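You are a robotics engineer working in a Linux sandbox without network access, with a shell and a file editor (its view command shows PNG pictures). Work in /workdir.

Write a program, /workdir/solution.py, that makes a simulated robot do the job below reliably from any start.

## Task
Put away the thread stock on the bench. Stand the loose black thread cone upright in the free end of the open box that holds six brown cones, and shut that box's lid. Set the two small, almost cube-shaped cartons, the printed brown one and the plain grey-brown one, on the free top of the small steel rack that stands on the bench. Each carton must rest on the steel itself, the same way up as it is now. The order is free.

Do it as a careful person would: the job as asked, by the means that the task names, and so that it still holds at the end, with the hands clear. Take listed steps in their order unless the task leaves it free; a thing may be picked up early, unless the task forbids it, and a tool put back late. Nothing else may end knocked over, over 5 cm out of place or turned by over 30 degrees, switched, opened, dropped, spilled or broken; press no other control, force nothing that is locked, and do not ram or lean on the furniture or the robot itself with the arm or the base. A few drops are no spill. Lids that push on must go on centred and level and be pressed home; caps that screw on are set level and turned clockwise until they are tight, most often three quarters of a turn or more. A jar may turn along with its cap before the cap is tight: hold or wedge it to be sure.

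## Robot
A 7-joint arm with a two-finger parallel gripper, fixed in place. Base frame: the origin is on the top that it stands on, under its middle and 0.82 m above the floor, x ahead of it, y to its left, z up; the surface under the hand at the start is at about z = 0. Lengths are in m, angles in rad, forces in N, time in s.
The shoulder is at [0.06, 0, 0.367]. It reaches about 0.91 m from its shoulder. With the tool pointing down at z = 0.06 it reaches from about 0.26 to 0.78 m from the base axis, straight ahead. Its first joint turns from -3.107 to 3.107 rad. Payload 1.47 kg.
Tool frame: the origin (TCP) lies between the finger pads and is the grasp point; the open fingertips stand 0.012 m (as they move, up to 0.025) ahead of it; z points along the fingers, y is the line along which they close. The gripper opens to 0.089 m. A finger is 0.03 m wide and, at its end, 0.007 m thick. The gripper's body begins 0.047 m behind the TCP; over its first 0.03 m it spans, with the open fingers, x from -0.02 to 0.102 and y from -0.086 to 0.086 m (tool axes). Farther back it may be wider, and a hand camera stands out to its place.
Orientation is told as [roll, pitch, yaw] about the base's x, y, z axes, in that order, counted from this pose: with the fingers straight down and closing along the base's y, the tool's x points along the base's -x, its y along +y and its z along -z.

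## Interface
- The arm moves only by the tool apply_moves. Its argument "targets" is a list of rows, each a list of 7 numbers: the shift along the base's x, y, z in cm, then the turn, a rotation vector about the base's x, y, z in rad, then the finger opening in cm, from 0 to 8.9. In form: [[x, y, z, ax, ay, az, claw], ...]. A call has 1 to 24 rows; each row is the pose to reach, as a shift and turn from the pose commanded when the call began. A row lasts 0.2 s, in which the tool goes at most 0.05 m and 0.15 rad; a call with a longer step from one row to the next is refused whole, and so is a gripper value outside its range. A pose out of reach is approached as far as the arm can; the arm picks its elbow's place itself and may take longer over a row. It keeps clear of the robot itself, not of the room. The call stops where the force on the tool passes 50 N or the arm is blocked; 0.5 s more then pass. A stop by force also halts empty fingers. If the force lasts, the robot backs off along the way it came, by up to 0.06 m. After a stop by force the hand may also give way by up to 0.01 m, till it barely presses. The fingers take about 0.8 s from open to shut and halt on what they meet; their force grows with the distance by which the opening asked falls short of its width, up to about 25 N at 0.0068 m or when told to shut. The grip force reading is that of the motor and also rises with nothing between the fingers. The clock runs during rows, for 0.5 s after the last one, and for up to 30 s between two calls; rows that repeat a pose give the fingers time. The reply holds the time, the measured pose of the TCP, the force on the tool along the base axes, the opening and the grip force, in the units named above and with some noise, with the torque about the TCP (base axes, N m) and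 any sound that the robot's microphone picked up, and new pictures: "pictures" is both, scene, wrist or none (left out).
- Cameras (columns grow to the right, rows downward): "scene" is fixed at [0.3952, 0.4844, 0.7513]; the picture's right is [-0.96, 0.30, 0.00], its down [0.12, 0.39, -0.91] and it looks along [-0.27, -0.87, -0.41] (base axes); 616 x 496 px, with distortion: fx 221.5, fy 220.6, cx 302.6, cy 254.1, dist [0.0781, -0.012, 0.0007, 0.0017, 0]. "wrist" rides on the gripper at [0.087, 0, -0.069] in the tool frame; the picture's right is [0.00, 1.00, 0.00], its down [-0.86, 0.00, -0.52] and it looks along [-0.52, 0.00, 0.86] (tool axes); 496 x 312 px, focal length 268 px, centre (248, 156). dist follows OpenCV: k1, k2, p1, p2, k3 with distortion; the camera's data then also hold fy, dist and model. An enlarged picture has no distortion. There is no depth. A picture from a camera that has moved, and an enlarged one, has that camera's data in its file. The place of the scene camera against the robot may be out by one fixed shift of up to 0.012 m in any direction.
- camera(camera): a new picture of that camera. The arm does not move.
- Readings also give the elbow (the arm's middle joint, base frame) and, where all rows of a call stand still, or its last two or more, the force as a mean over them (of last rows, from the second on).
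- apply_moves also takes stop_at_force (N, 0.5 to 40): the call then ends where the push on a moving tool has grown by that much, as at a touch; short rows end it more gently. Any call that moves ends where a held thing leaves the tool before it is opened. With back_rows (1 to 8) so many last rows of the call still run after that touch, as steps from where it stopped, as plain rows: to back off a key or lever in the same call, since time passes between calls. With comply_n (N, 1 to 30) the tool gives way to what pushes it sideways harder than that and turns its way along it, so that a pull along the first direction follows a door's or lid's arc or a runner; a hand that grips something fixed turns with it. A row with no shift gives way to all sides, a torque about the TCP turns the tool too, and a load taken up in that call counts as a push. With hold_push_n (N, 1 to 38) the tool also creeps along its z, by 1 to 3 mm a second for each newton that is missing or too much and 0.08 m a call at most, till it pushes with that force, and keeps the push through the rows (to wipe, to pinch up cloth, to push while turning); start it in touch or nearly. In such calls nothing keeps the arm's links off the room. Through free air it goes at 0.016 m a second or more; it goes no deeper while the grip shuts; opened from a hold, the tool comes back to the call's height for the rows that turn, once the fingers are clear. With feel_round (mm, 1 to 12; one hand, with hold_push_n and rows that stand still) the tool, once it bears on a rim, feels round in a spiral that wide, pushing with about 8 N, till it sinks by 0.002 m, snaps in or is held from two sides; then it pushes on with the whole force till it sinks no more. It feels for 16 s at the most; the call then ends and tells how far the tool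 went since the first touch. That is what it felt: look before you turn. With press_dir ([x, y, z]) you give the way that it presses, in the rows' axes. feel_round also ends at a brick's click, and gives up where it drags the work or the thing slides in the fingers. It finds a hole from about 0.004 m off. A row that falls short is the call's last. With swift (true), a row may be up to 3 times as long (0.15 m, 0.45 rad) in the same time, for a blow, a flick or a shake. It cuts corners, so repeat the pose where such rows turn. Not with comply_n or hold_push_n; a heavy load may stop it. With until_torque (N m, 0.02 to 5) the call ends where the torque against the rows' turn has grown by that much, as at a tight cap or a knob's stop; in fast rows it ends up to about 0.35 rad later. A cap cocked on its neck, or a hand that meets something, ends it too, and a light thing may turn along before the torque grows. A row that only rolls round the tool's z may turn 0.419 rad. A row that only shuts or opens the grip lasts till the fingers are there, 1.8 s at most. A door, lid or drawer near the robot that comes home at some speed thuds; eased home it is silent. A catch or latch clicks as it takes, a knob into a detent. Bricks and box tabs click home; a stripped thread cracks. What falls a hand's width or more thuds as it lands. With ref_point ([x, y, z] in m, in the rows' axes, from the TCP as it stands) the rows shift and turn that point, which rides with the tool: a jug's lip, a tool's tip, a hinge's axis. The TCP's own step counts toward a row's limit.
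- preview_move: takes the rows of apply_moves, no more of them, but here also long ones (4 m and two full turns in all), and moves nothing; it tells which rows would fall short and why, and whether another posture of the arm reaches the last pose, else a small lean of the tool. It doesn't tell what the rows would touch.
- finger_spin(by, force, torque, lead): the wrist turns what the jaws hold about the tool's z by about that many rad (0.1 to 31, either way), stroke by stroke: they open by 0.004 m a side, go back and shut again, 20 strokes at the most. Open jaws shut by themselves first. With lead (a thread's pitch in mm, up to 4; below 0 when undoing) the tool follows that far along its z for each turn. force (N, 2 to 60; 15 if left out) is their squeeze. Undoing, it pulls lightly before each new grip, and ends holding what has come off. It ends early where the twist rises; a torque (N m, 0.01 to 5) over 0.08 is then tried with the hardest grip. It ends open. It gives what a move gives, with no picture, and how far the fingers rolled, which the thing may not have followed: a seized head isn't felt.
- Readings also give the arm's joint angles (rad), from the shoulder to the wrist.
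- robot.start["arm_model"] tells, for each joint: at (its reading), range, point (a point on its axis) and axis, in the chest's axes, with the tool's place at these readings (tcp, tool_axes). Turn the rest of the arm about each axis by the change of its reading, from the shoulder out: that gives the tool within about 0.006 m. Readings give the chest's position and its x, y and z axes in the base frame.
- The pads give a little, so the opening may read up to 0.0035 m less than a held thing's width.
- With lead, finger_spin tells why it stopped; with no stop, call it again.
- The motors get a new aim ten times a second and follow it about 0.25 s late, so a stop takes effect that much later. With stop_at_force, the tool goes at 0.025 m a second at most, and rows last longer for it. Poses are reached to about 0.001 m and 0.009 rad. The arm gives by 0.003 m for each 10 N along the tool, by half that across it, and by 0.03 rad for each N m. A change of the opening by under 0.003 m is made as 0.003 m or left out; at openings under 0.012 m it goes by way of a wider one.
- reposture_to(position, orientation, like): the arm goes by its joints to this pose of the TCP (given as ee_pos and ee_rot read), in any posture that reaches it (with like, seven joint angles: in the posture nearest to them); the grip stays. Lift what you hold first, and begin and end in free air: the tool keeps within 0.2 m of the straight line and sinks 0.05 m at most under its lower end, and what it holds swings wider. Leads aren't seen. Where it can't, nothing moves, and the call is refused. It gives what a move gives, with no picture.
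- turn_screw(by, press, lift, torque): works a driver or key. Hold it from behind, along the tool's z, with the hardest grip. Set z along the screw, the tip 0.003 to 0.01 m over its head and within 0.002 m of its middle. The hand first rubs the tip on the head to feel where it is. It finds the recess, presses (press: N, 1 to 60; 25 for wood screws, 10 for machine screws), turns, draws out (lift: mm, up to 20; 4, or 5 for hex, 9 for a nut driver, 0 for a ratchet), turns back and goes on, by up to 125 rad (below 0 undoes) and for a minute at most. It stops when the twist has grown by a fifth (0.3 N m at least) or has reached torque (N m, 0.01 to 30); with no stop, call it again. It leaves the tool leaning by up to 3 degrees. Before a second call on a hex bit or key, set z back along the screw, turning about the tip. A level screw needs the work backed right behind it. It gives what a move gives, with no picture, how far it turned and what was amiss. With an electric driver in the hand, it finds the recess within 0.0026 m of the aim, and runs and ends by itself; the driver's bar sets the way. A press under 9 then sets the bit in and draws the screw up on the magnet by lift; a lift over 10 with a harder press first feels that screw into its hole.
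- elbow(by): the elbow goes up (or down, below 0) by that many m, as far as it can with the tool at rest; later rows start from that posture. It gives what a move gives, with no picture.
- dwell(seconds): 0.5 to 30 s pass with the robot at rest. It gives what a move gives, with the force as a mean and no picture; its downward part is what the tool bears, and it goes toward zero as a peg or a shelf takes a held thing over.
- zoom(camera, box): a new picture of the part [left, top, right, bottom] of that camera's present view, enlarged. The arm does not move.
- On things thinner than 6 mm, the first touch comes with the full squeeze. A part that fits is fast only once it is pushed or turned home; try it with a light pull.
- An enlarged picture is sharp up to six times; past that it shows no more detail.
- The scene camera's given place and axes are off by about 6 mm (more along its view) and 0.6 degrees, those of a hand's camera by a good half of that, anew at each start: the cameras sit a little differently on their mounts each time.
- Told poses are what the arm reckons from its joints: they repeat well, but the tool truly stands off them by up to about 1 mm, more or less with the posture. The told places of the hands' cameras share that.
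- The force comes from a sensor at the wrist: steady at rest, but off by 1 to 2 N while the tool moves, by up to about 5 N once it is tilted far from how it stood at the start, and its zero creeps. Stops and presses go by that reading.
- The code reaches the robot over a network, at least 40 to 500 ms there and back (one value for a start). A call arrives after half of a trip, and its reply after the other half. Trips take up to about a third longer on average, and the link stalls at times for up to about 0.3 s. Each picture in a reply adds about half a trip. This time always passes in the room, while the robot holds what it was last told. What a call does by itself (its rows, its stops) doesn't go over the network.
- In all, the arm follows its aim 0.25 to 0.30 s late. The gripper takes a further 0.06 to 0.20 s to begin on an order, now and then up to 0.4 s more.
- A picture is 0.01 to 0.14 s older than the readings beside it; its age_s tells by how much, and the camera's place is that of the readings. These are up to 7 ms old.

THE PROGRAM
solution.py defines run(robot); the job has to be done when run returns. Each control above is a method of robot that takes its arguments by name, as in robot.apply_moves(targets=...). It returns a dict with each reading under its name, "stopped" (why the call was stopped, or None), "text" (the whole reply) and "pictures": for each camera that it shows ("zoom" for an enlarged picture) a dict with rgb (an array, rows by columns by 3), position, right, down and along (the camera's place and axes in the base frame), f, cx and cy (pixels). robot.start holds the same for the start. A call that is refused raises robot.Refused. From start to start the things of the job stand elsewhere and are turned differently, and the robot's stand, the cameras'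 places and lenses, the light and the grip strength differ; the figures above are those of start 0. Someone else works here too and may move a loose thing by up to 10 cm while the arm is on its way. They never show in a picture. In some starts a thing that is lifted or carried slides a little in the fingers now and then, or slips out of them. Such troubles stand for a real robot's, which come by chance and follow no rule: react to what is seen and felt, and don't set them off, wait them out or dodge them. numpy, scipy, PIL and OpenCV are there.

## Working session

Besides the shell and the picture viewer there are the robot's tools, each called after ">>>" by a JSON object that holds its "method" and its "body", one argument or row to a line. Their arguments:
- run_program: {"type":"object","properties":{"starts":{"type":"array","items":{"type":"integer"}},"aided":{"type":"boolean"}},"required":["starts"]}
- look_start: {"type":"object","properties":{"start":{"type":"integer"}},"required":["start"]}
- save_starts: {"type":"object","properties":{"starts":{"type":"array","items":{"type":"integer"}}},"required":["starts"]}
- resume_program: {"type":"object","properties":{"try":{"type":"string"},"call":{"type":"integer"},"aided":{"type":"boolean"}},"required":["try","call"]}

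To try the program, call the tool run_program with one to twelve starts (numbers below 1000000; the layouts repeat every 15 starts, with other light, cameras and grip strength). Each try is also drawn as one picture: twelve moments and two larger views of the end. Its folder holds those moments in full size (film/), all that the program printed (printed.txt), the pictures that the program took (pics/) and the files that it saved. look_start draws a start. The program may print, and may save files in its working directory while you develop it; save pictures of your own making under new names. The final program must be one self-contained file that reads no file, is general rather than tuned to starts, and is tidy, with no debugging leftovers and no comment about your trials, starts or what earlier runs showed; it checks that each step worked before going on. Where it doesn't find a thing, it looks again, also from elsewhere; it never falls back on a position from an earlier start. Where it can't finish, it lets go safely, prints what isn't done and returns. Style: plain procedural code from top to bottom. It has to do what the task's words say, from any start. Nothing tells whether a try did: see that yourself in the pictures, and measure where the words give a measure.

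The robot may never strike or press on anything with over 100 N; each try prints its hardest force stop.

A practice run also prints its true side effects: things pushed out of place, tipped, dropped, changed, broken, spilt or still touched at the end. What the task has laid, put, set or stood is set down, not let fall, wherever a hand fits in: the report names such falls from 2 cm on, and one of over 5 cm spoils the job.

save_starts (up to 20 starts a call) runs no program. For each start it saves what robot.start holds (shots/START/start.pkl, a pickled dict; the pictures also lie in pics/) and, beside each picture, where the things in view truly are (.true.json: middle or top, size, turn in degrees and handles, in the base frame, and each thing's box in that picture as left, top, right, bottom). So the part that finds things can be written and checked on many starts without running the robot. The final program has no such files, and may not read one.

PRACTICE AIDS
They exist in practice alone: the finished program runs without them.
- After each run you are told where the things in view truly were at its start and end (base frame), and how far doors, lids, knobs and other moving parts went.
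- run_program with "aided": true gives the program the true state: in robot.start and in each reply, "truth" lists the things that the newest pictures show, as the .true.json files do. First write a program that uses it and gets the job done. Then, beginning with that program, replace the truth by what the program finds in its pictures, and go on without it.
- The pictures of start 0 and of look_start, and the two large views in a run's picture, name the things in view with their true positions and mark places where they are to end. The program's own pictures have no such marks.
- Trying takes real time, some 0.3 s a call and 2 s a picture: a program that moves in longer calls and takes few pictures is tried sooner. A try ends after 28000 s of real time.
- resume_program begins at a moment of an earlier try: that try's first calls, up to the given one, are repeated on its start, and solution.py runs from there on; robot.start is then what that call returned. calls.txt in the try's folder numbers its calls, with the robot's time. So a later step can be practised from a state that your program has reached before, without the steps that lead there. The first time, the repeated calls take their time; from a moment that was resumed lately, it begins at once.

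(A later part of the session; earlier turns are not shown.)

```bash
cd /workdir/dev && cat p2.py p3.py
```

```text
# ---------------------------------------------------------------- finding things

def peaks(score, spacing, floor, count):
    """(column, row, value) of the strongest local maxima."""
    rows, columns = np.nonzero((score >= ndimage.maximum_filter(score, spacing)) & (score > floor))
    found = []
    for k in np.argsort(-score[rows, columns]):
        if len(found) < count and all(np.hypot(columns[k] - c, rows[k] - r) > spacing / 2 for c, r, _ in found):
            found.append((columns[k], rows[k], float(score[rows[k], columns[k]])))
    return found


def fit_rectangle(views, near, angles, outlines, reach, cell):
    """The place and angle at which these concentric outlines best meet edges at near's height."""
    grid = make_grid(near, reach * 1.42 + np.hypot(*outlines[0]) / 2 + 0.01, cell)
    colour, seen = overlay(views, grid, near[2])
    colour = blur(colour, max(0.001 / cell, 0.6))
    valid = cv2.erode(np.float32(seen > 0.05), np.ones((3, 3)), iterations=int(np.ceil(0.003 / cell)))
    slopes = [cv2.Sobel(colour, -1, 1 - k, k) / (8 * cell) * 0.005 * valid[..., None] for k in (0, 1)]
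    best = {"score": -1.0}
    for angle in angles:
        local = make_grid(near, np.array(outlines[0]) / 2 + reach + 0.004, cell, angle)
        to_grid = np.column_stack([turn(UP * angle)[:2, :2], grid_cells(grid, local["map"][:, 2])])
        middle, window = (np.array(local["shape"]) - 1) / 2, (2 * int(reach / cell) + 1,) * 2
        halves = []
        for axis in (0, 1):
            normal = level(angle + axis * np.pi / 2)
            slope = cv2.warpAffine(np.dstack([slopes[0] * float(normal[0]) + slopes[1] * float(normal[1]), valid]),
                                   to_grid, local["shape"], flags=cv2.INTER_LINEAR | cv2.WARP_INVERSE_MAP)
            for size in outlines:
                run_length = 2 * int(size[1 - axis] * 0.22 / cell) + 1
                mean = cv2.blur(slope, (1, run_length) if axis == 0 else (run_length, 1))
                step = np.linalg.norm(mean[..., :3], axis=2) / np.maximum(mean[..., 3], 0.5)
                strength = step / (step + 0.2)
                for side in (-0.5, 0.5):
                    for half in (-0.24, 0.24):
                        shift = np.array([side, half] if axis == 0 else [half, side]) * size / cell
                        halves.append(cv2.getRectSubPix(strength, window, tuple(middle + shift)))
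        _, score, _, spot = cv2.minMaxLoc(np.mean(halves, 0))
        if score > best["score"]:
            column, row = middle + spot - (np.array(window) - 1) / 2
            best = {"score": score, "top": grid_point(local, column, row, near[2]), "angle": angle}
    return best


def find_rectangle(views, near, outlines, reach, angle=None, spread=np.pi / 2):
    """A rough fit within reach and spread, then a fine one."""
    angles = (angle or 0.0) + np.arange(-spread, spread + 1e-6, np.radians(3))
    rough = fit_rectangle(views, near, angles, outlines, reach, 0.0015)
    return fit_rectangle(views, rough["top"], rough["angle"] + np.radians(np.arange(-3, 3.1, 0.5)), outlines, 0.003, 0.0005)


def mean_colour(views, top, angle, size):
    colour, seen = overlay(views, make_grid(top, np.array(size) / 2, 0.002, angle), top[2])
    return np.median(colour[seen > 0.05], 0) if (seen > 0.05).any() else np.zeros(3)


def share_at(heights, z, tolerance):
    """For each cell of the height map, 1 if it is trusted to lie at height z."""
    return np.float32((abs(heights["height"] - z) < tolerance) & (heights["trust"] > 0.3))


def mean_inside(grid, image, top, angle, size):
    inside = np.zeros(image.shape, np.uint8)
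    cv2.fillConvexPoly(inside, grid_cells(grid, corners(top, angle, size)).round().astype(np.int32), 1)
    return float(image[inside > 0].mean()) if inside.any() else 0.0


def find_tubes(views, grid, z, dark_thread):
    """The open tops of cone tubes at height z: a light ring round a dark hole, and how clear each is."""
    colour, seen = overlay(views, grid, z)
    light = blur(colour[..., 0], max(0.001 / grid["cell"], 0.5))

    def circle(radius):
        shifts = [level(angle)[:2] * radius / grid["cell"] for angle in np.arange(12) * np.pi / 6]
        return np.array([cv2.warpAffine(light, np.column_stack([np.eye(2), shift]), grid["shape"]) for shift in shifts])

    ring = circle(TUBE_RADIUS)
    score = ring.min(0) - blur(colour[..., 0], 0.002 / grid["cell"])
    if dark_thread:
        score = np.minimum(score, 2 * (ring.mean(0) - np.sort(circle(0.0135), 0)[:8].mean(0)))
    spacing = 2 * int(0.012 / grid["cell"]) + 1
    score *= cv2.erode(np.float32(seen > 0.05), np.ones((spacing, spacing)))
    return [(grid_point(grid, column, row, z), value) for column, row, value in peaks(score, spacing, 0.2, 20)]


def line_strength(views, start, end):
    """How clearly the views show an edge along this line (0 to 1)."""
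    strengths = []
    for view in views:
        pixels = project(view, np.linspace(start, end, 40)[4:-4])
        run = pixels[-1] - pixels[0]
        normal = np.array([-run[1], run[0]]) / (np.linalg.norm(run) + 1e-9)
        sides = np.float32([pixels - 1.5 * normal, pixels + 1.5 * normal])
        valid = cv2.remap(view["weight"], sides, None, cv2.INTER_LINEAR).min(0) > 0.05
        if valid.sum() >= 12 and np.linalg.norm(run) > 12:
            colours = cv2.remap(view["colour"], sides, None, cv2.INTER_LINEAR)
            step = np.linalg.norm((colours[1] - colours[0])[valid].mean(0))
            strengths.append(step / (step + 0.2))
    return np.mean(strengths) if strengths else 0.0


def surface_height(views, top, angle, size, span):
    """The height within span of top's at which the views agree best about this patch, and how well."""
    grid = make_grid(top, np.array(size) / 2, 0.002, angle)
    levels = top[2] + np.arange(-span, span + 1e-6, 0.001)
    scores = [agreement(views, grid, z, (5, 5)).mean() for z in levels]
    return levels[np.argmax(scores)], max(scores)


def box_outlines():
    return BOX_SIZE, tuple(np.array(BOX_SIZE) - 2 * BOX_WALL)


def hinge_of(box):
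    return box["top"] - box["front"] * BOX_SIZE[1] / 2


def on_lid(box, angle, distance):
    """The point on the lid's middle line, this far from the hinge, when it stands open by this angle."""
    return hinge_of(box) + (box["front"] * np.cos(angle) + UP * np.sin(angle)) * distance


def lid_strength(views, box, angle):
    """How clearly the views show the outline of a lid that stands open by this angle."""
    along = np.cross(UP, box["front"]) * BOX_SIZE[0] / 2
    hinge, edge = hinge_of(box), on_lid(box, angle, LID_LENGTH)
    return np.mean([line_strength(views, a, b) for a, b in
                    ((hinge - along, edge - along), (hinge + along, edge + along), (edge - along, edge + along))])


def find_box(views):
    """The open box: a tight group of cone tubes, the rim round them, and the lid on one long side."""
    found = find_tubes(views, covered_grid(views, 0.0015), BROWN_CONE_TOP, True)
    groups = [[tube for tube in found if apart(tube[0], (a + b) / 2) < 0.063] for a, _ in found for b, _ in found]
    group = max(groups, key=lambda members: sum(value for _, value in members), default=[])
    if len(group) < 5:
        return None
    tubes = np.array([point for point, _ in group])
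    long_way = heading_of(np.linalg.svd(tubes - tubes.mean(0))[2][0])
    box = find_rectangle(views, at_height(tubes.mean(0), BOX_RIM), box_outlines(), 0.065, long_way, 0.5)
    along = level(box["angle"])
    box["free_way"] = along * np.sign((box["top"] - tubes.mean(0)) @ along)
    first_cone = ((tubes - box["top"]) @ box["free_way"]).max()
    box["free_span"] = (first_cone + CONE_RADIUS, BOX_SIZE[0] / 2 - BOX_WALL)
    lids = [{"front": side * np.cross(UP, along), "lid": angle}
            for side in (-1, 1) for angle in np.radians(np.arange(70, 135, 1.5))]
    return box | max(lids, key=lambda lid: lid_strength(views, box | lid, lid["lid"]))


def inside_box(box, point, margin):
    if box is None:
        return False
    offset = turn(-UP * box["angle"]) @ (point - box["top"])
    return bool((abs(offset[:2]) < np.array(BOX_SIZE) / 2 + margin).all())


def bench_colour(views, heights):
    colour, _ = overlay(views, heights["grid"], 0.0)
    return np.median(colour[share_at(heights, 0.0, 0.003) > 0], 0)


def find_cone(views, box, bench):
    """The loose black cone: a tube at its height, outside the box, over a body darker than the bench."""
    found = []
    for top, value in find_tubes(views, covered_grid(views, 0.0015), CONE_HEIGHT, True):
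        darkness = bench[0] - mean_colour(views, at_height(top, 0.02), 0.0, (0.02, 0.02))[0]
        agreed = agreement(views, make_grid(top, 0.008, 0.002), CONE_HEIGHT, (5, 5)).mean()
        if not inside_box(box, top, 0.015) and darkness > 0.3 and value * agreed > 0.2:
            found.append({"top": top, "score": value * agreed})
    return max(found, key=lambda cone: cone["score"], default=None)


def find_other_cones(views, cone):
    """The tops of the taller cones near the black one; they are too slim for the height map."""
    tubes = find_tubes(views, make_grid(cone["top"], 0.22, 0.0015), OTHER_CONE_TOP, False)
    return [top for top, value in tubes if value > 0.4 and apart(top, cone["top"]) > 0.04]


def find_carton(views, heights, kind, box, bench):
    """An upright carton: a lone level top of its size and height, in a cardboard colour."""
    grid, share = heights["grid"], share_at(heights, kind["height"] - TOP_SAG / 2, 0.009)
    lone = cv2.blur(share, (19, 19)) - 0.7 * cv2.blur(share, (51, 51))
    found = []
    for column, row, _ in peaks(lone, 19, 0.3, 8):
        near = grid_point(grid, column, row, kind["height"] - TOP_SAG)
        if inside_box(box, near, 0.015):
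            continue
        carton = find_rectangle(views, near, kind["outlines"], 0.03)
        filled = mean_inside(grid, share, carton["top"], carton["angle"], kind["size"])
        around = mean_inside(grid, share, carton["top"], carton["angle"], np.array(kind["size"]) + 0.08)
        tint = mean_colour(views, carton["top"], carton["angle"], (0.08, 0.045)) - bench
        if filled > 0.6 and filled - around > 0.3 and kind["redness"][0] < tint[1] < kind["redness"][1] and tint[0] > -0.6:
            found.append(carton | {"score": carton["score"] + filled - around})
    return max(found, key=lambda carton: carton["score"], default=None)


def find_rack(views, heights):
    """The rack's free top: the largest level patch well above the bench, and its edges."""
    grid = heights["grid"]
    _, z, (column, row) = max((patch.max(), z, cv2.minMaxLoc(patch)[3]) for z in np.arange(0.16, 0.34, 0.005)
                              for patch in [blur(share_at(heights, z, 0.004), 14)])
    near = grid_point(grid, column, row, z)
    near[2], _ = surface_height(views, near, 0.0, (0.1, 0.1), 0.008)
    rack = find_rectangle(views, near, (RACK_FREE_SIZE,), 0.055)
    if mean_inside(grid, share_at(heights, near[2], 0.008), rack["top"], rack["angle"], RACK_FREE_SIZE) < 0.45:
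        return None
    depth, width = RACK_FREE_SIZE
    rack["front"] = level(rack["angle"]) * np.sign((SHOULDER - rack["top"]) @ level(rack["angle"]))
    raised = np.float32((heights["height"] > near[2] - 0.01) & (heights["trust"] > 0.3))
    open_way = min((side * np.cross(UP, rack["front"]) for side in (-1, 1)), key=lambda way: mean_inside(
        grid, raised, rack["top"] + way * (width / 2 + 0.06), rack["angle"], (depth * 0.7, 0.07)))
    for out, along in ((open_way * width / 2, rack["front"] * depth / 2), (rack["front"] * depth / 2, open_way * width / 2)):
        rack["top"] = max((rack["top"] + out / np.linalg.norm(out) * shift for shift in np.arange(-0.02, 0.02, 0.001)),
                          key=lambda top: line_strength(views, top + out - along, top + out + along))
    return rack | {"open_way": open_way}


# ---------------------------------------------------------------- clearance

def known_blocks(scene, without):
    """(middle of the top, angle, size) of everything whose shape is known."""
    blocks = [(PLATE_TOP, 0.0, PLATE_SIZE)]
    blocks += [(at_height(SHOULDER, 0.45), angle, (0.13, 0.06)) for angle in np.arange(4) * np.pi / 4]
    cones = scene["other cones"] + ([scene[CONE]["top"]] if scene[CONE] and without != CONE else [])
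    blocks += [(top, angle, (0.044, 0.02)) for top in cones for angle in np.arange(4) * np.pi / 4]
    blocks += [(scene[name]["top"] + UP * TOP_SAG, scene[name]["angle"], kind["size"])
               for name, kind in CARTONS.items() if scene[name] and name != without]
    rack, box = scene["rack"], scene["box"]
    if rack:
        blocks.append((rack["top"], rack["angle"], np.array(RACK_FREE_SIZE) + 0.016))
        stock = rack["top"] - rack["open_way"] * (RACK_FREE_SIZE[1] / 2 + 0.18) + UP * 0.1
        blocks.append((stock, rack["angle"], (RACK_FREE_SIZE[0], 0.36)))
        wall = rack["top"] - rack["front"] * (RACK_FREE_SIZE[0] / 2 + 0.1)
        blocks.append((at_height(wall, 1.5), rack["angle"], (0.2, 2.0)))
    if box and box["lid"] < 0.1:
        blocks.append((box["top"], box["angle"], BOX_SIZE))
    elif box:
        (length, width), (taken, _) = BOX_SIZE, box["free_span"]
        for side in (-1, 1):
            blocks.append((box["top"] + side * box["front"] * (width - BOX_WALL) / 2, box["angle"], (length, BOX_WALL)))
        blocks.append((box["top"] + box["free_way"] * (length - BOX_WALL) / 2, box["angle"], (BOX_WALL, width)))
        blocks.append((box["top"] + box["free_way"] * (taken - length / 2) / 2, box["angle"], (taken + length / 2, width)))
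        for share in np.linspace(0.1, 1.0, 10):
            blocks.append((on_lid(box, box["lid"], share * LID_LENGTH), box["angle"], (length, 0.006)))
    return blocks


def paint(grid, field, top, angle, size, combine):
    """Within a rectangle, replace the field by combine(field)."""
    inside = np.zeros(field.shape, np.uint8)
    outline = grid_cells(grid, corners(top, angle, size))
    cv2.fillConvexPoly(inside, (outline * 16).round().astype(np.int32), 1, shift=4)
    field[inside > 0] = combine(field[inside > 0])


def clutter_heights(scene, heights):
    """The height map without its specks and without the things whose shape is known."""
    grid = heights["grid"]
    field = cv2.medianBlur(np.where(heights["trust"] > 0.33, heights["height"], 0).astype(np.float32), 5)
    for top, angle, size in known_blocks(scene, None):
        paint(grid, field, top, angle, np.array(size) + 0.05, lambda old: np.where(old < top[2] + 0.015, 0, old))
    paint(grid, field, PLATE_TOP, 0.0, np.array(PLATE_SIZE) + 0.02, lambda old: 0)
    if scene["box"]:
        paint(grid, field, scene["box"]["top"], scene["box"]["angle"], np.array(BOX_SIZE) + 0.02, lambda old: 0)
    field = cv2.morphologyEx(field, cv2.MORPH_OPEN, np.ones((5, 5)))
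    field = cv2.erode(cv2.morphologyEx(field, cv2.MORPH_CLOSE, np.ones((9, 9))), np.ones((3, 3)))
    to_coarse = np.column_stack([np.eye(2) * ROOM["cell"] / grid["cell"], grid_cells(grid, ROOM["map"][:, 2])])
    return cv2.warpAffine(field, to_coarse, ROOM["shape"], flags=cv2.INTER_NEAREST | cv2.WARP_INVERSE_MAP)


def obstacles(scene, without=None):
    """The heights of all that is in the way, once for each margin and grown by it."""
    field = scene["clutter"].copy()
    for top, angle, size in known_blocks(scene, without):
        paint(ROOM, field, top, angle, size, lambda old: np.maximum(old, top[2]))
    discs = [cv2.getStructuringElement(cv2.MORPH_ELLIPSE, (2 * round(m / ROOM["cell"]) + 1,) * 2) for m in MARGINS]
    return [cv2.dilate(field, disc) + margin for disc, margin in zip(discs, MARGINS)]


def clearance(fields, points, pose):
    """The widest margin that these points of the tool frame keep in a pose; below 0 if they collide."""
    points = pose[0] + points @ pose[1].T
    columns, rows = grid_cells(ROOM, points).round().astype(int).clip(0, ROOM["shape"][0] - 1).T
    for margin, field in zip(MARGINS[::-1], fields[::-1]):
        if (points[:, 2] > field[rows, columns]).all():
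            return margin
    return -0.01
```

```bash
cd /workdir/dev && cat p4.py
```

```text
# ---------------------------------------------------------------- moving

class Setback(Exception):
    """A step did not go as expected, so the bench has to be looked at anew."""


def bearing(point):
    return heading_of(point - SHOULDER)


def shifted(pose, shift):
    return pose[0] + shift, pose[1]


def backed(pose, distance):
    """The pose drawn back along the fingers."""
    return shifted(pose, -pose[1][:, 2] * distance)


def overreach(pose, spare=0.0):
    """By how much a pose puts the wrist too near to the shoulder or too far from it."""
    wrist = backed(pose, WRIST_BACK)[0] - SHOULDER
    along = wrist @ pose[1][:, 2]
    distance = np.hypot(along, np.sqrt(max(wrist @ wrist - along ** 2, 0.0)) - WRIST_OFFSET)
    return max(0.0, WRIST_RANGE[0] + spare - distance, distance - WRIST_RANGE[1] + spare)


def into_reach(pose):
    """The pose, moved toward the arm's axis or away from it as far as needed to be reached."""
    step = level(bearing(pose[0])) * (0.004 if apart(pose[0], SHOULDER) < 0.35 else -0.004)
    return next((moved for moved in (shifted(pose, step * k) for k in range(100)) if not overreach(moved)), pose)


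def to_polar(pose, roll_near=0.0):
    """Radius, bearing, height, tilt (two parts) and roll of a pose, as seen from the arm's axis."""
    local = turn(-UP * bearing(pose[0])) @ pose[1] @ FLIP
    side = np.cross(UP, local[:, 2])
    tilt = side * np.arctan2(np.linalg.norm(side), local[2, 2]) / max(np.linalg.norm(side), 1e-9)
    roll = roll_near + wrap(heading_of(turn(-tilt) @ local[:, 0]) - roll_near)
    return np.array([apart(pose[0], SHOULDER), bearing(pose[0]), pose[0][2], tilt[0], tilt[1], roll])


def from_polar(polar):
    radius, angle, z, tilt_x, tilt_y, roll = polar
    return (at_height(SHOULDER, z) + radius * level(angle),
            turn(UP * angle) @ turn([tilt_x, tilt_y, 0.0]) @ turn(UP * roll) @ FLIP)


def record(job, reply):
    job["reading"] = reply
    job["pose"] = np.array(reply["ee_pos"]), Rotation.from_euler("xyz", reply["ee_rot"]).as_matrix() @ ZERO_ORIENTATION
    return reply


def send(job, poses, **options):
    """One call that passes through these poses."""
    position, axes = job["pose"]
    rows = [[*((point - position) * 100), *Rotation.from_matrix(turned @ axes.T).as_rotvec(), job["opening"] * 100]
            for point, turned in poses]
    return record(job, job["robot"].apply_moves(targets=np.array(rows).tolist(), **options))


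def paced(path, speed):
    """The path cut into rows of 0.2 s, with a soft start and end."""
    points = np.array([point for point, _ in path])
    turns = Rotation.from_matrix([axes for _, axes in path])
    times = np.cumsum(np.append(0, 1e-6 + np.maximum(np.linalg.norm(np.diff(points, axis=0), axis=1) / speed,
                                                     (turns[1:] * turns[:-1].inv()).magnitude() / 0.6)))
    shares = np.concatenate([[0.35], np.ones(int(np.ceil(times[-1] / 0.2))), [0.35]])
    ticks = np.minimum(np.cumsum(shares) / shares.sum() * times[-1], times[-1])
    return list(zip(np.column_stack([np.interp(ticks, times, column) for column in points.T]),
                    Slerp(times, turns)(ticks).as_matrix()))


def follow(job, path, speed, **options):
    """Go along a path; returns why the arm was stopped, or None."""
    poses = paced([job["pose"]] + path, speed)
    while poses:
        reply = send(job, poses[:22], **options)
        check_grip(job)
        if reply["stopped"]:
            return reply["stopped"]
        if np.linalg.norm(job["pose"][0] - poses[:22][-1][0]) > 0.008:
            return "the arm fell short"
        poses = poses[22:]
    return None


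def move(job, path, speed, **options):
    """Go along a path that should be free."""
    stopped = follow(job, path, speed, **options)
    if stopped:
        raise Setback(stopped)


def feel_down(job, z, force):
    """Go straight down to height z at most; returns whether something was met."""
    return bool(follow(job, [(at_height(job["pose"][0], z), job["pose"][1])], 0.015, stop_at_force=force))


def set_opening(job, opening):
    if abs(opening - job["opening"]) > 1e-4:
        job["opening"] = opening
        send(job, [job["pose"]] * 2)


def check_grip(job):
    """Notice when the thing in the hand is gone."""
    held, reading = job["held"], job["reading"]
    if held and (reading["grip_force"] < 3 or reading["grip_width"] < held["least width"]):
        job["held"] = None
        raise Setback(f"the {held['name']} is not between the fingers")


def untwist(job):
    """Bring the elbow back over the line to the hand; rows let it wander toward the joints' ends."""
    position, axes = job["pose"]
    orientation = Rotation.from_matrix(axes @ ZERO_ORIENTATION).as_euler("xyz")
    for _ in range(8):
        joints = np.array(job["reading"]["joint angles"])
        if abs(joints[2]) < 0.2:
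            return
        joints[[0, 2]] += np.clip(1.4 * joints[2], -0.5, 0.5) * np.array([1, -1])
        try:
            record(job, job["robot"].reposture_to(position=position.tolist(), orientation=orientation.tolist(),
                                                  like=joints.clip(-3.0, 3.0).tolist()))
        except job["robot"].Refused:
            return
        check_grip(job)


def route(job, goal):
    """The lowest clear way round the arm's axis to a pose: three legs, each with its clearances."""
    start, end = to_polar(job["pose"], -job["reading"]["joint angles"][6]), to_polar(goal)
    fields = obstacles(job["scene"], job["held"] and job["held"]["name"])
    points = np.vstack([hand_points(job["opening"])] + ([job["held"]["points"]] if job["held"] else []))
    ways = []
    for z in np.arange(min(start[2], end[2], 0.59), 0.6, 0.03):
        first, second = (np.where(np.arange(6) == 2, np.maximum(polar, z), polar) for polar in (start, end))
        legs = [[into_reach(from_polar(polar)) for polar in np.linspace(a, b, count)]
                for a, b, count in ((start, first, 16), (first, second, 50), (second, end, 16))]
        legs[-1].append(goal)
        rooms = [min(clearance(fields, points, pose) for pose in leg) for leg in legs]
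        ways.append((rooms[1], list(zip(legs, rooms))))
        if rooms[1] == MARGINS[-1]:
            break
    return max(ways, key=lambda way: way[0])[1]


def travel(job, goal):
    """Rise, cross over and sink to a pose; feel the way where there is little room."""
    for number, (leg, room) in enumerate(route(job, goal)):
        if number == 2:
            untwist(job)
        if number == 1 or np.linalg.norm(leg[-1][0] - job["pose"][0]) > 0.005:
            if room < 0.01:
                move(job, leg, 0.025, stop_at_force=8)
            else:
                move(job, leg, 0.13 if job["held"] else 0.2)


def look(job):
    """A view from the hand camera, once the arm stands still."""
    picture = send(job, [job["pose"]], pictures="wrist")["pictures"]["wrist"]
    position, axes = job["pose"]
    hiding = [block_points(*block, 1.0) for block in finger_blocks(job["reading"]["grip_width"])]
    hiding += [job["held"]["points"]] if job["held"] else []
    return make_view(picture, job["mount"], [position + points @ axes.T for points in hiding])
```

```bash
cd /workdir/dev && cat p5.py; cat tail.py; cat build.sh
```

```text
# ---------------------------------------------------------------- surveying

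def look_from(job, places):
    """Views straight down from these (radius, bearing, height, roll)."""
    views = []
    for radius, angle, z, roll in places:
        travel(job, into_reach((at_height(SHOULDER, z) + radius * level(angle), hand_axes(angle + roll, -0.4))))
        views.append(look(job))
    return views


def sweep(job, low, high):
    """Views along two arcs between these bearings."""
    low, high = np.clip([low, high], *BEARING_RANGE)
    angles = np.linspace(low, high, int(np.ceil((high - low) / 0.3)) + 1)
    return look_from(job, [(0.42, angle, 0.55, -np.pi / 2) for angle in angles]
                     + [(0.28, angle, 0.55, np.pi / 2) for angle in angles[::-1]])


def read_scene(job, views):
    """Find the things that are still to be handled, and map all else."""
    scene, done = job["scene"], job["done"]
    loose = [name for name in (CONE, *CARTONS) if name not in done and not (job["held"] and job["held"]["name"] == name)]
    if LID not in done:
        scene["box"] = find_box(views)
        if scene["box"]:
            top = scene["box"]["top"]
            radius = min(apart(top, SHOULDER), 0.6)
            views = views + look_from(job, [(radius, bearing(top) + side * 0.15 / radius, 0.42, 0.0) for side in (-1, 0, 1)])
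            scene["box"] = find_box(views)
    heights = measure_heights(views)
    bench = bench_colour(views, heights)
    scene["rack"] = scene["rack"] or find_rack(views, heights)
    for name in loose:
        scene[name] = (find_cone(views, scene["box"], bench) if name == CONE
                       else find_carton(views, heights, CARTONS[name], scene["box"], bench))
    if CONE in loose and scene[CONE]:
        scene["other cones"] = find_other_cones(views, scene[CONE])
    scene["clutter"] = clutter_heights(scene, heights)


def survey(job, everywhere=False):
    """Look the bench over, farther round if anything is missing."""
    scene = job["scene"]
    if not job["held"]:
        set_opening(job, 0.0)
    known = [bearing(scene[name]["top"]) for name in THINGS if scene[name]]
    here = bearing(job["pose"][0])
    views = sweep(job, *(BEARING_RANGE if everywhere else (min(known) - 0.4, max(known) + 0.4) if known
                         else (here - 1.25, here + 1.25)))
    job["mount"] = calibrate(views, job["mount"])
    read_scene(job, views)
    if not everywhere and not all(scene[name] for name in THINGS):
        survey(job, everywhere=True)


def needed(job, name):
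    if job["scene"][name] is None:
        raise Setback(f"the {name} was not found")
    return job["scene"][name]


def confirm_outline(view, thing, outlines):
    """The thing's top as a close view shows it, if it still stands where it was found."""
    here = find_rectangle([view], thing["top"], outlines, 0.008, thing["angle"], 0.1)
    anywhere = fit_rectangle([view], thing["top"], np.radians(np.arange(0, 180, 3)), outlines, 0.1, 0.0015)
    if here["score"] < max(0.25, anywhere["score"] - 0.05):
        raise Setback("it no longer stands where it was")
    return here


def confirm_tube(view, top, reach):
    """The top of the cone's tube as a close view shows it, if it stands within reach of this place."""
    tubes = [point for point, _ in find_tubes([view], make_grid(top, reach + 0.025, 0.0005), top[2], True)
             if apart(point, top) < reach]
    if not tubes:
        raise Setback(f"the {CONE} does not stand where it should")
    return tubes[0]


# ---------------------------------------------------------------- choosing hand poses

def rating(job, fields, points, poses):
    """How well these poses suit: their clearance, less what they ask of the arm."""
    roll = max(abs(to_polar(pose)[5]) for pose in poses)
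    strain = max(2 * overreach(pose) + 0.2 * overreach(pose, 0.025) for pose in poses)
    failed = sum(np.linalg.norm(pose[0] - point) < 0.01 and np.linalg.norm(pose[1] - axes) < 0.3
                 for pose in poses[:1] for point, axes in job["failed poses"])
    if roll > ROLL_LIMIT or strain > 0.1:
        return -1.0
    room = min(clearance(fields, points, pose) for pose in poses)
    return (min(room, 0.016) if room >= 0 else -0.05) + 0.1 * room - strain - 0.001 * roll - 0.02 * failed


def with_ways(pose):
    """A grasp, with the way to it along the fingers and the way straight up from it."""
    return [backed(pose, d) for d in np.linspace(0, 0.15, 7)] + [shifted(pose, UP * d) for d in (0.04, 0.08, 0.13)]


def best_of(job, fields, points, options):
    """(rating, pose) of the best of these (pose, handicap)."""
    return max(((rating(job, fields, points, with_ways(pose)) - handicap, pose) for pose, handicap in options),
               key=lambda option: option[0])


def load_points(pose, top, angle, size, height):
    """Points on a thing that stands on the bench, in the tool frame of the pose that grasps it."""
    points = block_points((-size[0] / 2, -size[1] / 2, -height), (size[0] / 2, size[1] / 2, 0.0), 0.012)
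    return (top + points @ turn(UP * angle).T - pose[0]) @ pose[1]


def lean_of(pose):
    return np.arcsin(-pose[1][2, 0])


def plan_cone_grasp(job, fields, lean):
    point = at_height(job["scene"][CONE]["top"], CONE_GRASP_HEIGHT)
    return best_of(job, fields, hand_points(CONE_WIDTH + 0.026),
                   [((point, hand_axes(heading, lean)), 0.0) for heading in np.radians(np.arange(0, 360, 15))])


def plan_cone_place(job, fields, lean):
    box = job["scene"]["box"]
    middle = at_height(box["top"], BOX_FLOOR + CONE_GRASP_HEIGHT) + box["free_way"] * np.mean(box["free_span"])
    return best_of(job, fields, hand_points(CONE_WIDTH + 0.014),
                   [((middle + box["front"] * shift, hand_axes(heading_of(box["front"]) + angle, lean)),
                     0.1 * abs(shift) + 0.0005 * abs(angle))
                    for shift in (0.0, 0.007, 0.014) for angle in np.radians(np.arange(-180, 180, 15))])


def plan_cone(job):
    """The grasp that suits both the cone's place and the box; the hand keeps its lean between them."""
    fields = obstacles(job["scene"], CONE)
    plans = []
    for lean in np.arange(-0.5, 0.51, 0.1):
        (taking, grasp), (putting, _) = plan_cone_grasp(job, fields, lean), plan_cone_place(job, fields, lean)
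        plans.append((min(taking, putting) + 0.2 * (taking + putting) - 0.004 * abs(lean), grasp))
    return max(plans, key=lambda plan: plan[0])[1]


def carton_opening(name):
    return min(OPEN, CARTONS[name]["size"][1] + 0.013)


def plan_carton(job, name):
    """(rating, grasp) across the carton's narrow way."""
    carton = job["scene"][name]
    point = at_height(carton["top"], CARTONS[name]["height"] - CARTON_GRASP_DEPTH)
    return best_of(job, obstacles(job["scene"], name), hand_points(carton_opening(name)),
                   [((point + level(heading) * shift, hand_axes(heading, lean)), 0.012 * abs(lean) + 0.4 * abs(shift))
                    for heading in (carton["angle"], carton["angle"] + np.pi)
                    for lean in np.arange(-0.5, 0.51, 0.1) for shift in (0.0, -0.01, 0.01, -0.02, 0.02)])


def plan_lid_sweep(job):
    """The path on which the shut fingertips swing the lid over, from behind it to the box's rim."""
    box = job["scene"]["box"]
    fields = obstacles(job["scene"] | {"box": None})
    angles = np.linspace(min(box["lid"] + 0.45, 2.35), 0.2, 16)
    tips = [on_lid(box, angle + 0.1, 0.085) - box["front"] * 0.012 * np.sin(angle) for angle in angles]
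    tips = [tips[0] - box["front"] * 0.02] + tips[1:-1] + [on_lid(box, 0.0, 0.085) + UP * 0.028]
    paths = []
    for shift in (0.0, -0.04, 0.04, -0.08, 0.08):
        for lean in np.arange(-0.4, 0.41, 0.1):
            for side in (1, -1):
                axes = turn(level(bearing(box["top"]) + np.pi / 2) * lean) @ hand_axes(heading_of(side * box["front"]))
                path = [backed((tip + box["free_way"] * shift, axes), fingertip_reach(0.0)) for tip in tips]
                path = [shifted(path[0], UP * 0.08)] + path
                score = rating(job, fields, hand_points(0.0), path[:2] + path[5::4] + [shifted(path[-1], -UP * 0.03)])
                paths.append((score - 0.05 * abs(shift) - 0.02 * abs(lean) + 0.002 * side, path))
    return max(paths, key=lambda path: path[0])[1]


# ---------------------------------------------------------------- the job

def reach_for(job, grasp, distances):
    """Come these distances short of a grasp along the fingers, stopping at the first touch."""
    try:
        move(job, [backed(grasp, distance) for distance in distances], 0.025, stop_at_force=4)
    except Setback:
        job["failed poses"].append(grasp)
        raise


def take_up(job, name, opening, least_width, top, angle, size):
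    """Close on a thing, check that it is held and lift it."""
    set_opening(job, opening)
    job["held"] = {"name": name, "least width": least_width, "grasp": job["pose"],
                   "points": load_points(job["pose"], top, angle, size, top[2] + 0.02)}
    check_grip(job)
    move(job, [shifted(job["pose"], UP * 0.12)], 0.08)


def set_down(job, place, opening, from_height):
    """Lower what is held by touch until it stands at this pose, let go and draw back."""
    move(job, [shifted(place, UP * from_height)], 0.08)
    touched = feel_down(job, place[0][2] - 0.012, 3)
    if not touched or job["pose"][0][2] > place[0][2] + 0.035:
        job["failed poses"].append(place)
        raise Setback(f"the {job['held']['name']} did not come to rest at the expected height")
    job["held"] = None
    set_opening(job, opening)
    move(job, [shifted(job["pose"], UP * 0.07)], 0.05)


def take_cone(job):
    cone, _ = needed(job, CONE), needed(job, "box")
    grasp = plan_cone(job)
    set_opening(job, CONE_WIDTH + 0.026)
    travel(job, backed(grasp, 0.15))
    for distances in ((0.07,), (0.06, 0.0)):
        cone["top"] = confirm_tube(look(job), cone["top"], 0.012)
        grasp = at_height(cone["top"], CONE_GRASP_HEIGHT), grasp[1]
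        reach_for(job, grasp, distances)
    take_up(job, CONE, 0.02, CONE_WIDTH - 0.012, cone["top"], heading_of(grasp[1][:, 0]), (0.04, 0.04))


def stow_cone(job):
    """Stand the black cone in the free end of the box."""
    if not job["held"]:
        take_cone(job)
    box = needed(job, "box")
    _, place = plan_cone_place(job, obstacles(job["scene"], CONE), lean_of(job["held"]["grasp"]))
    travel(job, shifted(place, UP * 0.14))
    shift = confirm_outline(look(job), box, box_outlines())["top"] - box["top"]
    box["top"], place = box["top"] + shift, shifted(place, shift)
    set_down(job, place, CONE_WIDTH + 0.014, 0.12)
    move(job, [shifted(place, UP * 0.11), backed(shifted(place, UP * 0.05), 0.1)], 0.08)
    job["scene"][CONE] = {"top": confirm_tube(look(job), at_height(place[0], BOX_FLOOR + CONE_HEIGHT), 0.02)}


def shut_lid(job):
    """Swing the lid over and press it home."""
    box = needed(job, "box")
    path = plan_lid_sweep(job)
    set_opening(job, 0.0)
    travel(job, path[0])
    move(job, path[1:2], 0.025, stop_at_force=4)
    move(job, path[2:], 0.05)
    tip_drop = -fingertip_reach(0.0) * path[-1][1][2, 2]
    for force in (15, 25, 38):
        feel_down(job, BOX_RIM + tip_drop - 0.02, force)
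        if job["pose"][0][2] - tip_drop < BOX_RIM + 0.004:
            break
    move(job, [shifted(job["pose"], UP * 0.05), backed(shifted(job["pose"], UP * 0.05), 0.08)], 0.08)
    views = [look(job)]
    move(job, [shifted(job["pose"], box["free_way"] * 0.06)], 0.1)
    views.append(look(job))
    z, _ = surface_height(views, on_lid(box, 0.0, 0.09), box["angle"], (0.22, 0.02), 0.015)
    if z > BOX_RIM + 0.006:
        raise Setback("the lid is not down")
    box["lid"] = 0.0


def take_carton(job, name):
    kind, carton = CARTONS[name], needed(job, name)
    needed(job, "rack")
    _, grasp = plan_carton(job, name)
    set_opening(job, carton_opening(name))
    travel(job, backed(grasp, 0.15))
    for distances in ((0.08,), (0.06, 0.0)):
        seen = confirm_outline(look(job), carton, kind["outlines"])
        twist = turn(UP * (seen["angle"] - carton["angle"]))
        grasp = seen["top"] + twist @ (grasp[0] - carton["top"]), twist @ grasp[1]
        carton.update(seen)
        reach_for(job, grasp, distances)
    take_up(job, name, kind["size"][1] - 0.005, kind["size"][1] - 0.01, carton["top"], carton["angle"], kind["size"])


def shelve_carton(job, name):
    """Set a carton on the rack, the first at the back and the second in front of it."""
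    if not job["held"]:
        take_carton(job, name)
    kind, rack, grasp = CARTONS[name], job["scene"]["rack"], job["held"]["grasp"]
    slot = rack["top"] + rack["front"] * RACK_SLOTS[len(job["done"] & set(CARTONS))] + rack["open_way"] * 0.008
    offset = (grasp[0] - at_height(job["scene"][name]["top"], 0.0)) @ grasp[1]
    turns = [hand_axes(heading_of(side * rack["open_way"]), lean_of(grasp)) for side in (1, -1)]
    _, place = best_of(job, obstacles(job["scene"], name), hand_points(carton_opening(name)),
                       [((slot + axes @ offset, axes), 0.0) for axes in turns])
    travel(job, shifted(place, UP * 0.06))
    set_down(job, place, carton_opening(name), 0.04)
    move(job, [backed(shifted(place, UP * 0.04), 0.08)], 0.08)
    carton = {"top": slot + UP * (kind["height"] - TOP_SAG), "angle": heading_of(rack["open_way"])}
    job["scene"][name] = confirm_outline(look(job), carton, kind["outlines"])


def next_step(job):
    """The next thing to do: the cone, the lid, then the carton that is easier to take."""
    if job["held"]:
        return job["held"]["name"]
    left = [name for name in (CONE, LID, *CARTONS) if name not in job["done"] and job["tries"][name] < TRIES]
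    left = [name for name in left if name != LID or CONE in job["done"]]
    if left and left[0] in CARTONS:
        return max(left, key=lambda name: plan_carton(job, name)[0] if job["scene"][name] else -2.0)
    return left[0] if left else None


def back_off(job):
    """Rise clear after a setback."""
    follow(job, [backed(job["pose"], 0.0 if job["held"] else 0.05), into_reach(shifted(job["pose"], UP * 0.12))], 0.06)


def put_back(job):
    """Return what is held to where it stood."""
    name, grasp = job["held"]["name"], job["held"]["grasp"]
    travel(job, shifted(grasp, UP * 0.12))
    feel_down(job, grasp[0][2] - 0.01, 3)
    job["held"] = None
    set_opening(job, carton_opening(name) if name in CARTONS else CONE_WIDTH + 0.026)
    back_off(job)


def run(robot):
    scene = dict.fromkeys(THINGS) | {"other cones": [], "clutter": np.zeros(ROOM["shape"], np.float32)}
    job = {"robot": robot, "scene": scene, "opening": OPEN, "mount": np.zeros(6), "held": None,
           "done": set(), "tries": dict.fromkeys((CONE, LID, *CARTONS), 0), "failed poses": []}
    record(job, robot.start)
    surveyed = False
    name = CONE
    while name:
        try:
            if not surveyed:
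                back_off(job) if any(job["tries"].values()) else None
                survey(job)
                surveyed = True
                name = next_step(job)
            if job["held"] and job["tries"][name] >= TRIES:
                put_back(job)
            elif name == CONE:
                stow_cone(job)
                job["done"].add(name)
            elif name == LID:
                shut_lid(job)
                job["done"].add(name)
            elif name:
                shelve_carton(job, name)
                job["done"].add(name)
        except (Setback, robot.Refused) as trouble:
            print(f"{name}: {trouble}")
            job["tries"][name] += 1
            surveyed = False
            if job["tries"][name] > TRIES + 2:
                break
        name = next_step(job)
    follow(job, [into_reach(shifted(job["pose"], UP * 0.05))], 0.1)
    left = [name for name in job["tries"] if name not in job["done"]]
    print("Not done: " + ", ".join(left) if left else "The job is done.")


# ---- dev logging
import sys, time, pickle
_run, _record = run, record
np.set_printoptions(precision=4, suppress=True, linewidth=220)
_last = {}
def record(job, reply):
    _record(job, reply)
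    _last["n"] = _last.get("n", -1) + 1
    st = (reply.get("stopped") or "")[:110]
    print(f"  [{_last['n']}] t={reply['t']} pos={reply['ee_pos']} rot={reply['ee_rot']} F={reply['force']} w={reply['grip_width']} g={reply['grip_force']} J={reply['joint angles']} {reply.get('heard') or ''} {st}")
    for t in reply.get("truth", []):
        if t["name"] in ("Sitarvik thread box", "grey thread box") or (t["name"] == "thread cone" and abs(t["size"][2] - 0.083) < 0.002) or (t["name"] == "lid" and abs(t["pivot"][2] - 0.098) < 0.01 and t["now"] > 0.5):
            key = (t.get("pivot") or t["centre"], t.get("yaw"), t.get("tilt"), t.get("now"))
            old = _last.get(t["name"])
            if old is None or np.linalg.norm(np.subtract(old[0], key[0])) > 0.002 or old[2] != key[2] or old[3] != key[3]:
                print("      TRUTH", t["name"], key)
                _last[t["name"]] = key
    return reply
def _logged(name, show):
    f = globals()[name]
    def g(*a, **k):
        t0 = time.process_time()
        try:
            r = f(*a, **k)
        except Setback as e:
            print(f"> {name} SETBACK {e}"); raise
        print(f"> {name} ({time.process_time() - t0:.1f}s)", show(r, *a)); sys.stdout.flush()
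        return r
    globals()[name] = g
def _pose(p): return f"{p[0]} head={np.degrees(heading_of(p[1][:, 0])):.0f} lean={lean_of(p):.2f} roll={to_polar(p)[5]:.2f}"
_logged("read_scene", lambda r, job, views: (job["mount"], {k: v for k, v in job["scene"].items() if k != "clutter"}))
_logged("confirm_tube", lambda r, v, top, reach: (r, r - top))
_logged("confirm_outline", lambda r, v, th, o: (r, r["top"] - th["top"]))
_logged("plan_cone", lambda r, job: _pose(r))
_logged("plan_carton", lambda r, job, name: (name, round(r[0], 4), _pose(r[1])))
_logged("plan_lid_sweep", lambda r, job: (_pose(r[1]), r[-1][0]))
_logged("surface_height", lambda r, *a: r)
_logged("set_down", lambda r, job, place, *a: _pose(place))
def run(robot):
    out = sys.stdout
    sys.stdout = open("log.txt", "w")
    try:
        _run(robot)
    finally:
        sys.stdout.flush(); sys.stdout = out
        print("".join(l[:200] for l in open("log.txt") if l[0] not in " >")[-900:])
cd /workdir/dev; cat p1.py p2.py p3.py p4.py p5.py > main.py
if [ "$1" = final ]; then cp main.py ../solution.py; else cat main.py tail.py > ../solution.py; fi
python3 -m pyflakes main.py 2>/dev/null; python3 -c "import ast;ast.parse(open('/workdir/solution.py').read())"; wc -l main.py
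```

```bash
cd /workdir/dev && cat ev.py; ls ../runs; python3 ev.py 009_start19 2>&1 | head -60
```

```text
import sys,re
# usage: ev.py run from to  (call numbers)  |  ev.py run  (list setbacks)
L=open(f'/workdir/runs/{sys.argv[1]}/log.txt').read().split('\n')
n=-1
for l in L:
    m=re.match(r'  \[(\d+)\]',l)
    if m: n=int(m[1])
    if len(sys.argv)==2:
        if l and l[0] not in ' >': print(n,l[:110])
    elif int(sys.argv[2])<=n<=int(sys.argv[3]):
        if l.startswith(('> plan_carton','> surface','> read_scene')) and len(sys.argv)<5: continue
        l=re.sub(r' rot=\[[^]]*\]','',l); l=re.sub(r' t=[\d.]+','',l)
        if len(sys.argv)<5: l=re.sub(r' J=\[[^]]*\]','',l)
        l=l.replace('np.float64','').replace('array','').replace(', ',',').replace('the force on the tool ','').replace('      TRUTH','   T')
        l=re.sub(r'(\.\d{4})\d+',r'\1',l)
        print(l[:150 if len(sys.argv)<5 else 170])
002_start1
003_start0
004_start0
004_start3
004_start7
005_start0
006_start11
006_start12
006_start14
006_start2
006_start3
006_start7
007_start0
007_start3
007_start7
008_start7
009_start16
009_start19
009_start20
009_start21
009_start23
009_start24
009_start3
009_start7
94 printed brown carton: it no longer stands where it was
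141 plain grey carton: the plain grey carton is not between the fingers
192 plain grey carton: the plain grey carton is not between the fingers
313 printed brown carton: stopped in row 3: the force on the tool changed by as much as was asked; the commanded p
431 printed brown carton: the arm fell short
566 printed brown carton: the arm fell short
700 printed brown carton: the arm fell short
835 printed brown carton: the arm fell short
964 plain grey carton: the plain grey carton was not found
1092 plain grey carton: the plain grey carton was not found
1221 plain grey carton: the plain grey carton was not found
1349 plain grey carton: the plain grey carton was not found
1350 Not done: printed brown carton, plain grey carton
```

```bash
cd /workdir/dev && cat d9.py; cat common.py d1.py d2.py | head -120; ls; ls ../shots | head -50
```

```text
import sys; sys.path.insert(0,'dev')
from d2 import *
np.set_printoptions(precision=3,suppress=True,linewidth=200)
def true_scene(s):
    T=truth(s); lid=T['lid']; ax=np.array(lid['axis']); fr=np.cross(M.UP,ax)
    box=dict(top=M.at_height(np.array(lid['pivot'])+fr*0.053,M.BOX_RIM),angle=M.heading_of(ax),front=fr,free_way=-ax,free_span=(0.023,0.126),lid=np.radians(105))
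    c=M.at_height(T['thread cone']['centre'],0.083)
    sc={'box':box,M.CONE:{'top':c},'rack':dict(top=np.array(T['bench rack shelf']['top']),angle=M.heading_of(fr),front=fr,open_way=ax),
        'other cones':[M.at_height(c+ax*.11-fr*.04,.107),M.at_height(c+ax*.12-fr*.12,.107)],'clutter':np.zeros(M.ROOM['shape'],np.float32)}
    for n,tn,off in zip(M.CARTONS,('Sitarvik thread box','grey thread box'),(90,0)):
        sc[n]=dict(top=M.at_height(T[tn]['centre'],M.CARTONS[n]['height']-M.TOP_SAG),angle=np.radians(T[tn]['yaw']+off))
    green=box['top']-ax*0.677+fr*0.05
    M.paint(M.ROOM,sc['clutter'],M.at_height(green,.13),box['angle'],(0.26,0.125),lambda o:0.13)
    return sc
def P(p): return f"{p[0]} head={np.degrees(M.heading_of(p[1][:, 0])):.0f} lean={M.lean_of(p):.2f} roll={M.to_polar(p)[5]:.2f}"
if __name__=='__main__':
  for s in range(15):
    job={'scene':true_scene(s),'failed poses':[]}; print('==',s)
    if s in(0,1,3,7,12):
        t=time.time(); g=M.plan_cone(job); F=M.obstacles(job['scene'],M.CONE); r,p=M.plan_cone_place(job,F,M.lean_of(g))
        print(' cone',P(g),M.clearance(F,M.hand_points(.064),g),'| place',round(r,4),P(p),M.clearance(F,M.hand_points(.052),p),round(time.time()-t,1))
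        t=time.time(); L=M.plan_lid_sweep(job); print(' lid',P(L[1]),L[-1][0],round(time.time()-t,1))
    for n in M.CARTONS:
        t=time.time(); r,g=M.plan_carton(job,n); print(' ',n[:5],round(r,4),P(g),M.clearance(M.obstacles(job['scene'],n),M.hand_points(M.carton_opening(n)),g),round(M.apart(g[0],job['scene'][n]['top']),3),round(time.time()-t,1))
import json,glob,cv2,numpy as np,os,sys
def load(f):
    c=json.load(open(f[:-4]+'.json'))
    for k in('position','right','down','along'): c[k]=np.array(c[k],float)
    c['rgb']=cv2.imread(f)[...,::-1].copy(); return c
def truth(start):
    seen={}
    for s in (start%15,):
        for c in ('scene','wrist'):
            for t in json.load(open(f'/workdir/shots/{s}/pics/000_{c}.true.json'))['things']: seen.setdefault(t['name'],t)
    return seen
import sys; sys.path.insert(0,'dev')
from common import *
import main as M, pickle, time
def tool_of(p):
    R=np.array([p['right'],p['down'],p['along']])   # rows
    C=np.array([[0,1,0],[-0.8558,0,-0.5172],[-0.5172,0,0.8558]])
    A=R.T@C; return p['position']-A@np.array([0.087,0,-0.069]),A
def view_of(p,mount,w,mod=M):
    pos,A=tool_of(p)
    return mod.make_view(p,mount,[pos+mod.block_points(*b,1.0)@A.T for b in mod.finger_blocks(w)])
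if __name__=='__main__':
  for run,s,w in [('004',0,.089)]+[('006',s,0.0) for s in (2,3,7,11,12,14)]:
    pics=[load(f) for f in sorted(glob.glob(f'runs/{run}_start{s}/pics/*wrist.png'))[1:]]
    t=time.time(); views=[view_of(p,np.zeros(6),w) for p in pics]; m=M.calibrate(views,np.zeros(6)); t1=time.time()
    hm=M.measure_heights(views); print(s,(m*1000).round(1),t1-t,time.time()-t1,hm['grid']['shape'])
    pickle.dump((pics,w,m,hm),open(f'dev/s{s}.pkl','wb'))
import sys; sys.path.insert(0,'dev')
from d1 import *
def get(s,mod=M):
    pics,w,m,hm=pickle.load(open(f'dev/s{s}.pkl','rb')); return [view_of(p,m,w,mod) for p in pics],m,hm
def rgb(c,g=1.5):
    mix=np.float32([[1/3,1,-1],[1/3,0,2],[1/3,-1,-1]]); return np.clip((np.exp(c@np.linalg.inv(mix))-12)*g,0,255).astype(np.uint8)[...,::-1].copy()
if __name__=='__main__':
    views,m,hm=get(0)
    g=M.make_grid([0,0.05],0.25,0.001); a=rgb(M.overlay(get(7)[0],g,0.1)[0])
    for x in np.arange(-0.2,0.25,0.05): cv2.putText(a,f'{x:.2f}',(int(M.grid_cells(g,[x,0])[0]),12),0,.35,(0,255,255)); cv2.line(a,(int(M.grid_cells(g,[x,0])[0]),0),(int(M.grid_cells(g,[x,0])[0]),500),(0,255,255),1)
    for y in np.arange(-0.15,0.3,0.05): cv2.putText(a,f'{y:.2f}',(0,int(M.grid_cells(g,[0,y])[1])),0,.35,(0,255,255)); cv2.line(a,(0,int(M.grid_cells(g,[0,y])[1])),(500,int(M.grid_cells(g,[0,y])[1])),(0,255,255),1)
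    P='runs/005_start0/pics/'
    o=[a]
    v=view_of(load(P+'053_wrist.png'),m,.089); o.append(rgb(M.overlay([v],M.make_grid([.163,-.221],.075,.0003,np.radians(131)),0.1)[0],2)[:501,:501])
    v=view_of(load(P+'069_wrist.png'),m,.089); o.append(rgb(M.overlay([v],M.make_grid([.04,-.22],.075,.0003,np.radians(90)),0.085)[0],2)[:501,:501])
    v=view_of(load(P+'005_wrist.png'),m,.07); o.append(rgb(M.overlay([v],M.make_grid([.55,-.12],.05,.0002),0.083)[0],2)[:501,:501])
    v=view_of(load(P+'017_wrist.png'),m,.055); o.append(rgb(M.overlay([v],M.make_grid([.48,-.27],.15,.0006),0.097)[0],2)[:501,:501])
    v=view_of(load(P+'045_wrist.png'),m,.0); o.append(rgb(M.overlay([v],M.make_grid([.48,-.27],.15,.0006),0.099)[0],2)[:501,:501])
    for k in o[1:]: cv2.drawMarker(k,(250,250),(0,255,0),cv2.MARKER_CROSS,8)
    cv2.imwrite('v/a.png',np.vstack([np.hstack(o[:3]),np.hstack(o[3:])]))
build.sh
common.py
d1.py
d2.py
d3.py
d4.py
d5.py
d6.py
d7.py
d8.py
d9.py
ev.py
hand.py
main.py
mont.py
motion.py
mount12.npy
mount2.npy
mount3.npy
mount7.npy
p1.py
p2.py
p3.py
p4.py
p5.py
s0.pkl
s11.pkl
s12.pkl
s14.pkl
s2.pkl
s3.pkl
s7.pkl
sl.py
t1.py
t2.py
t3.py
tail.py
vis0.py
vis1.py
vis2.py
0
1
10
11
12
13
14
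2
3
4
5
6
7
8
9
```

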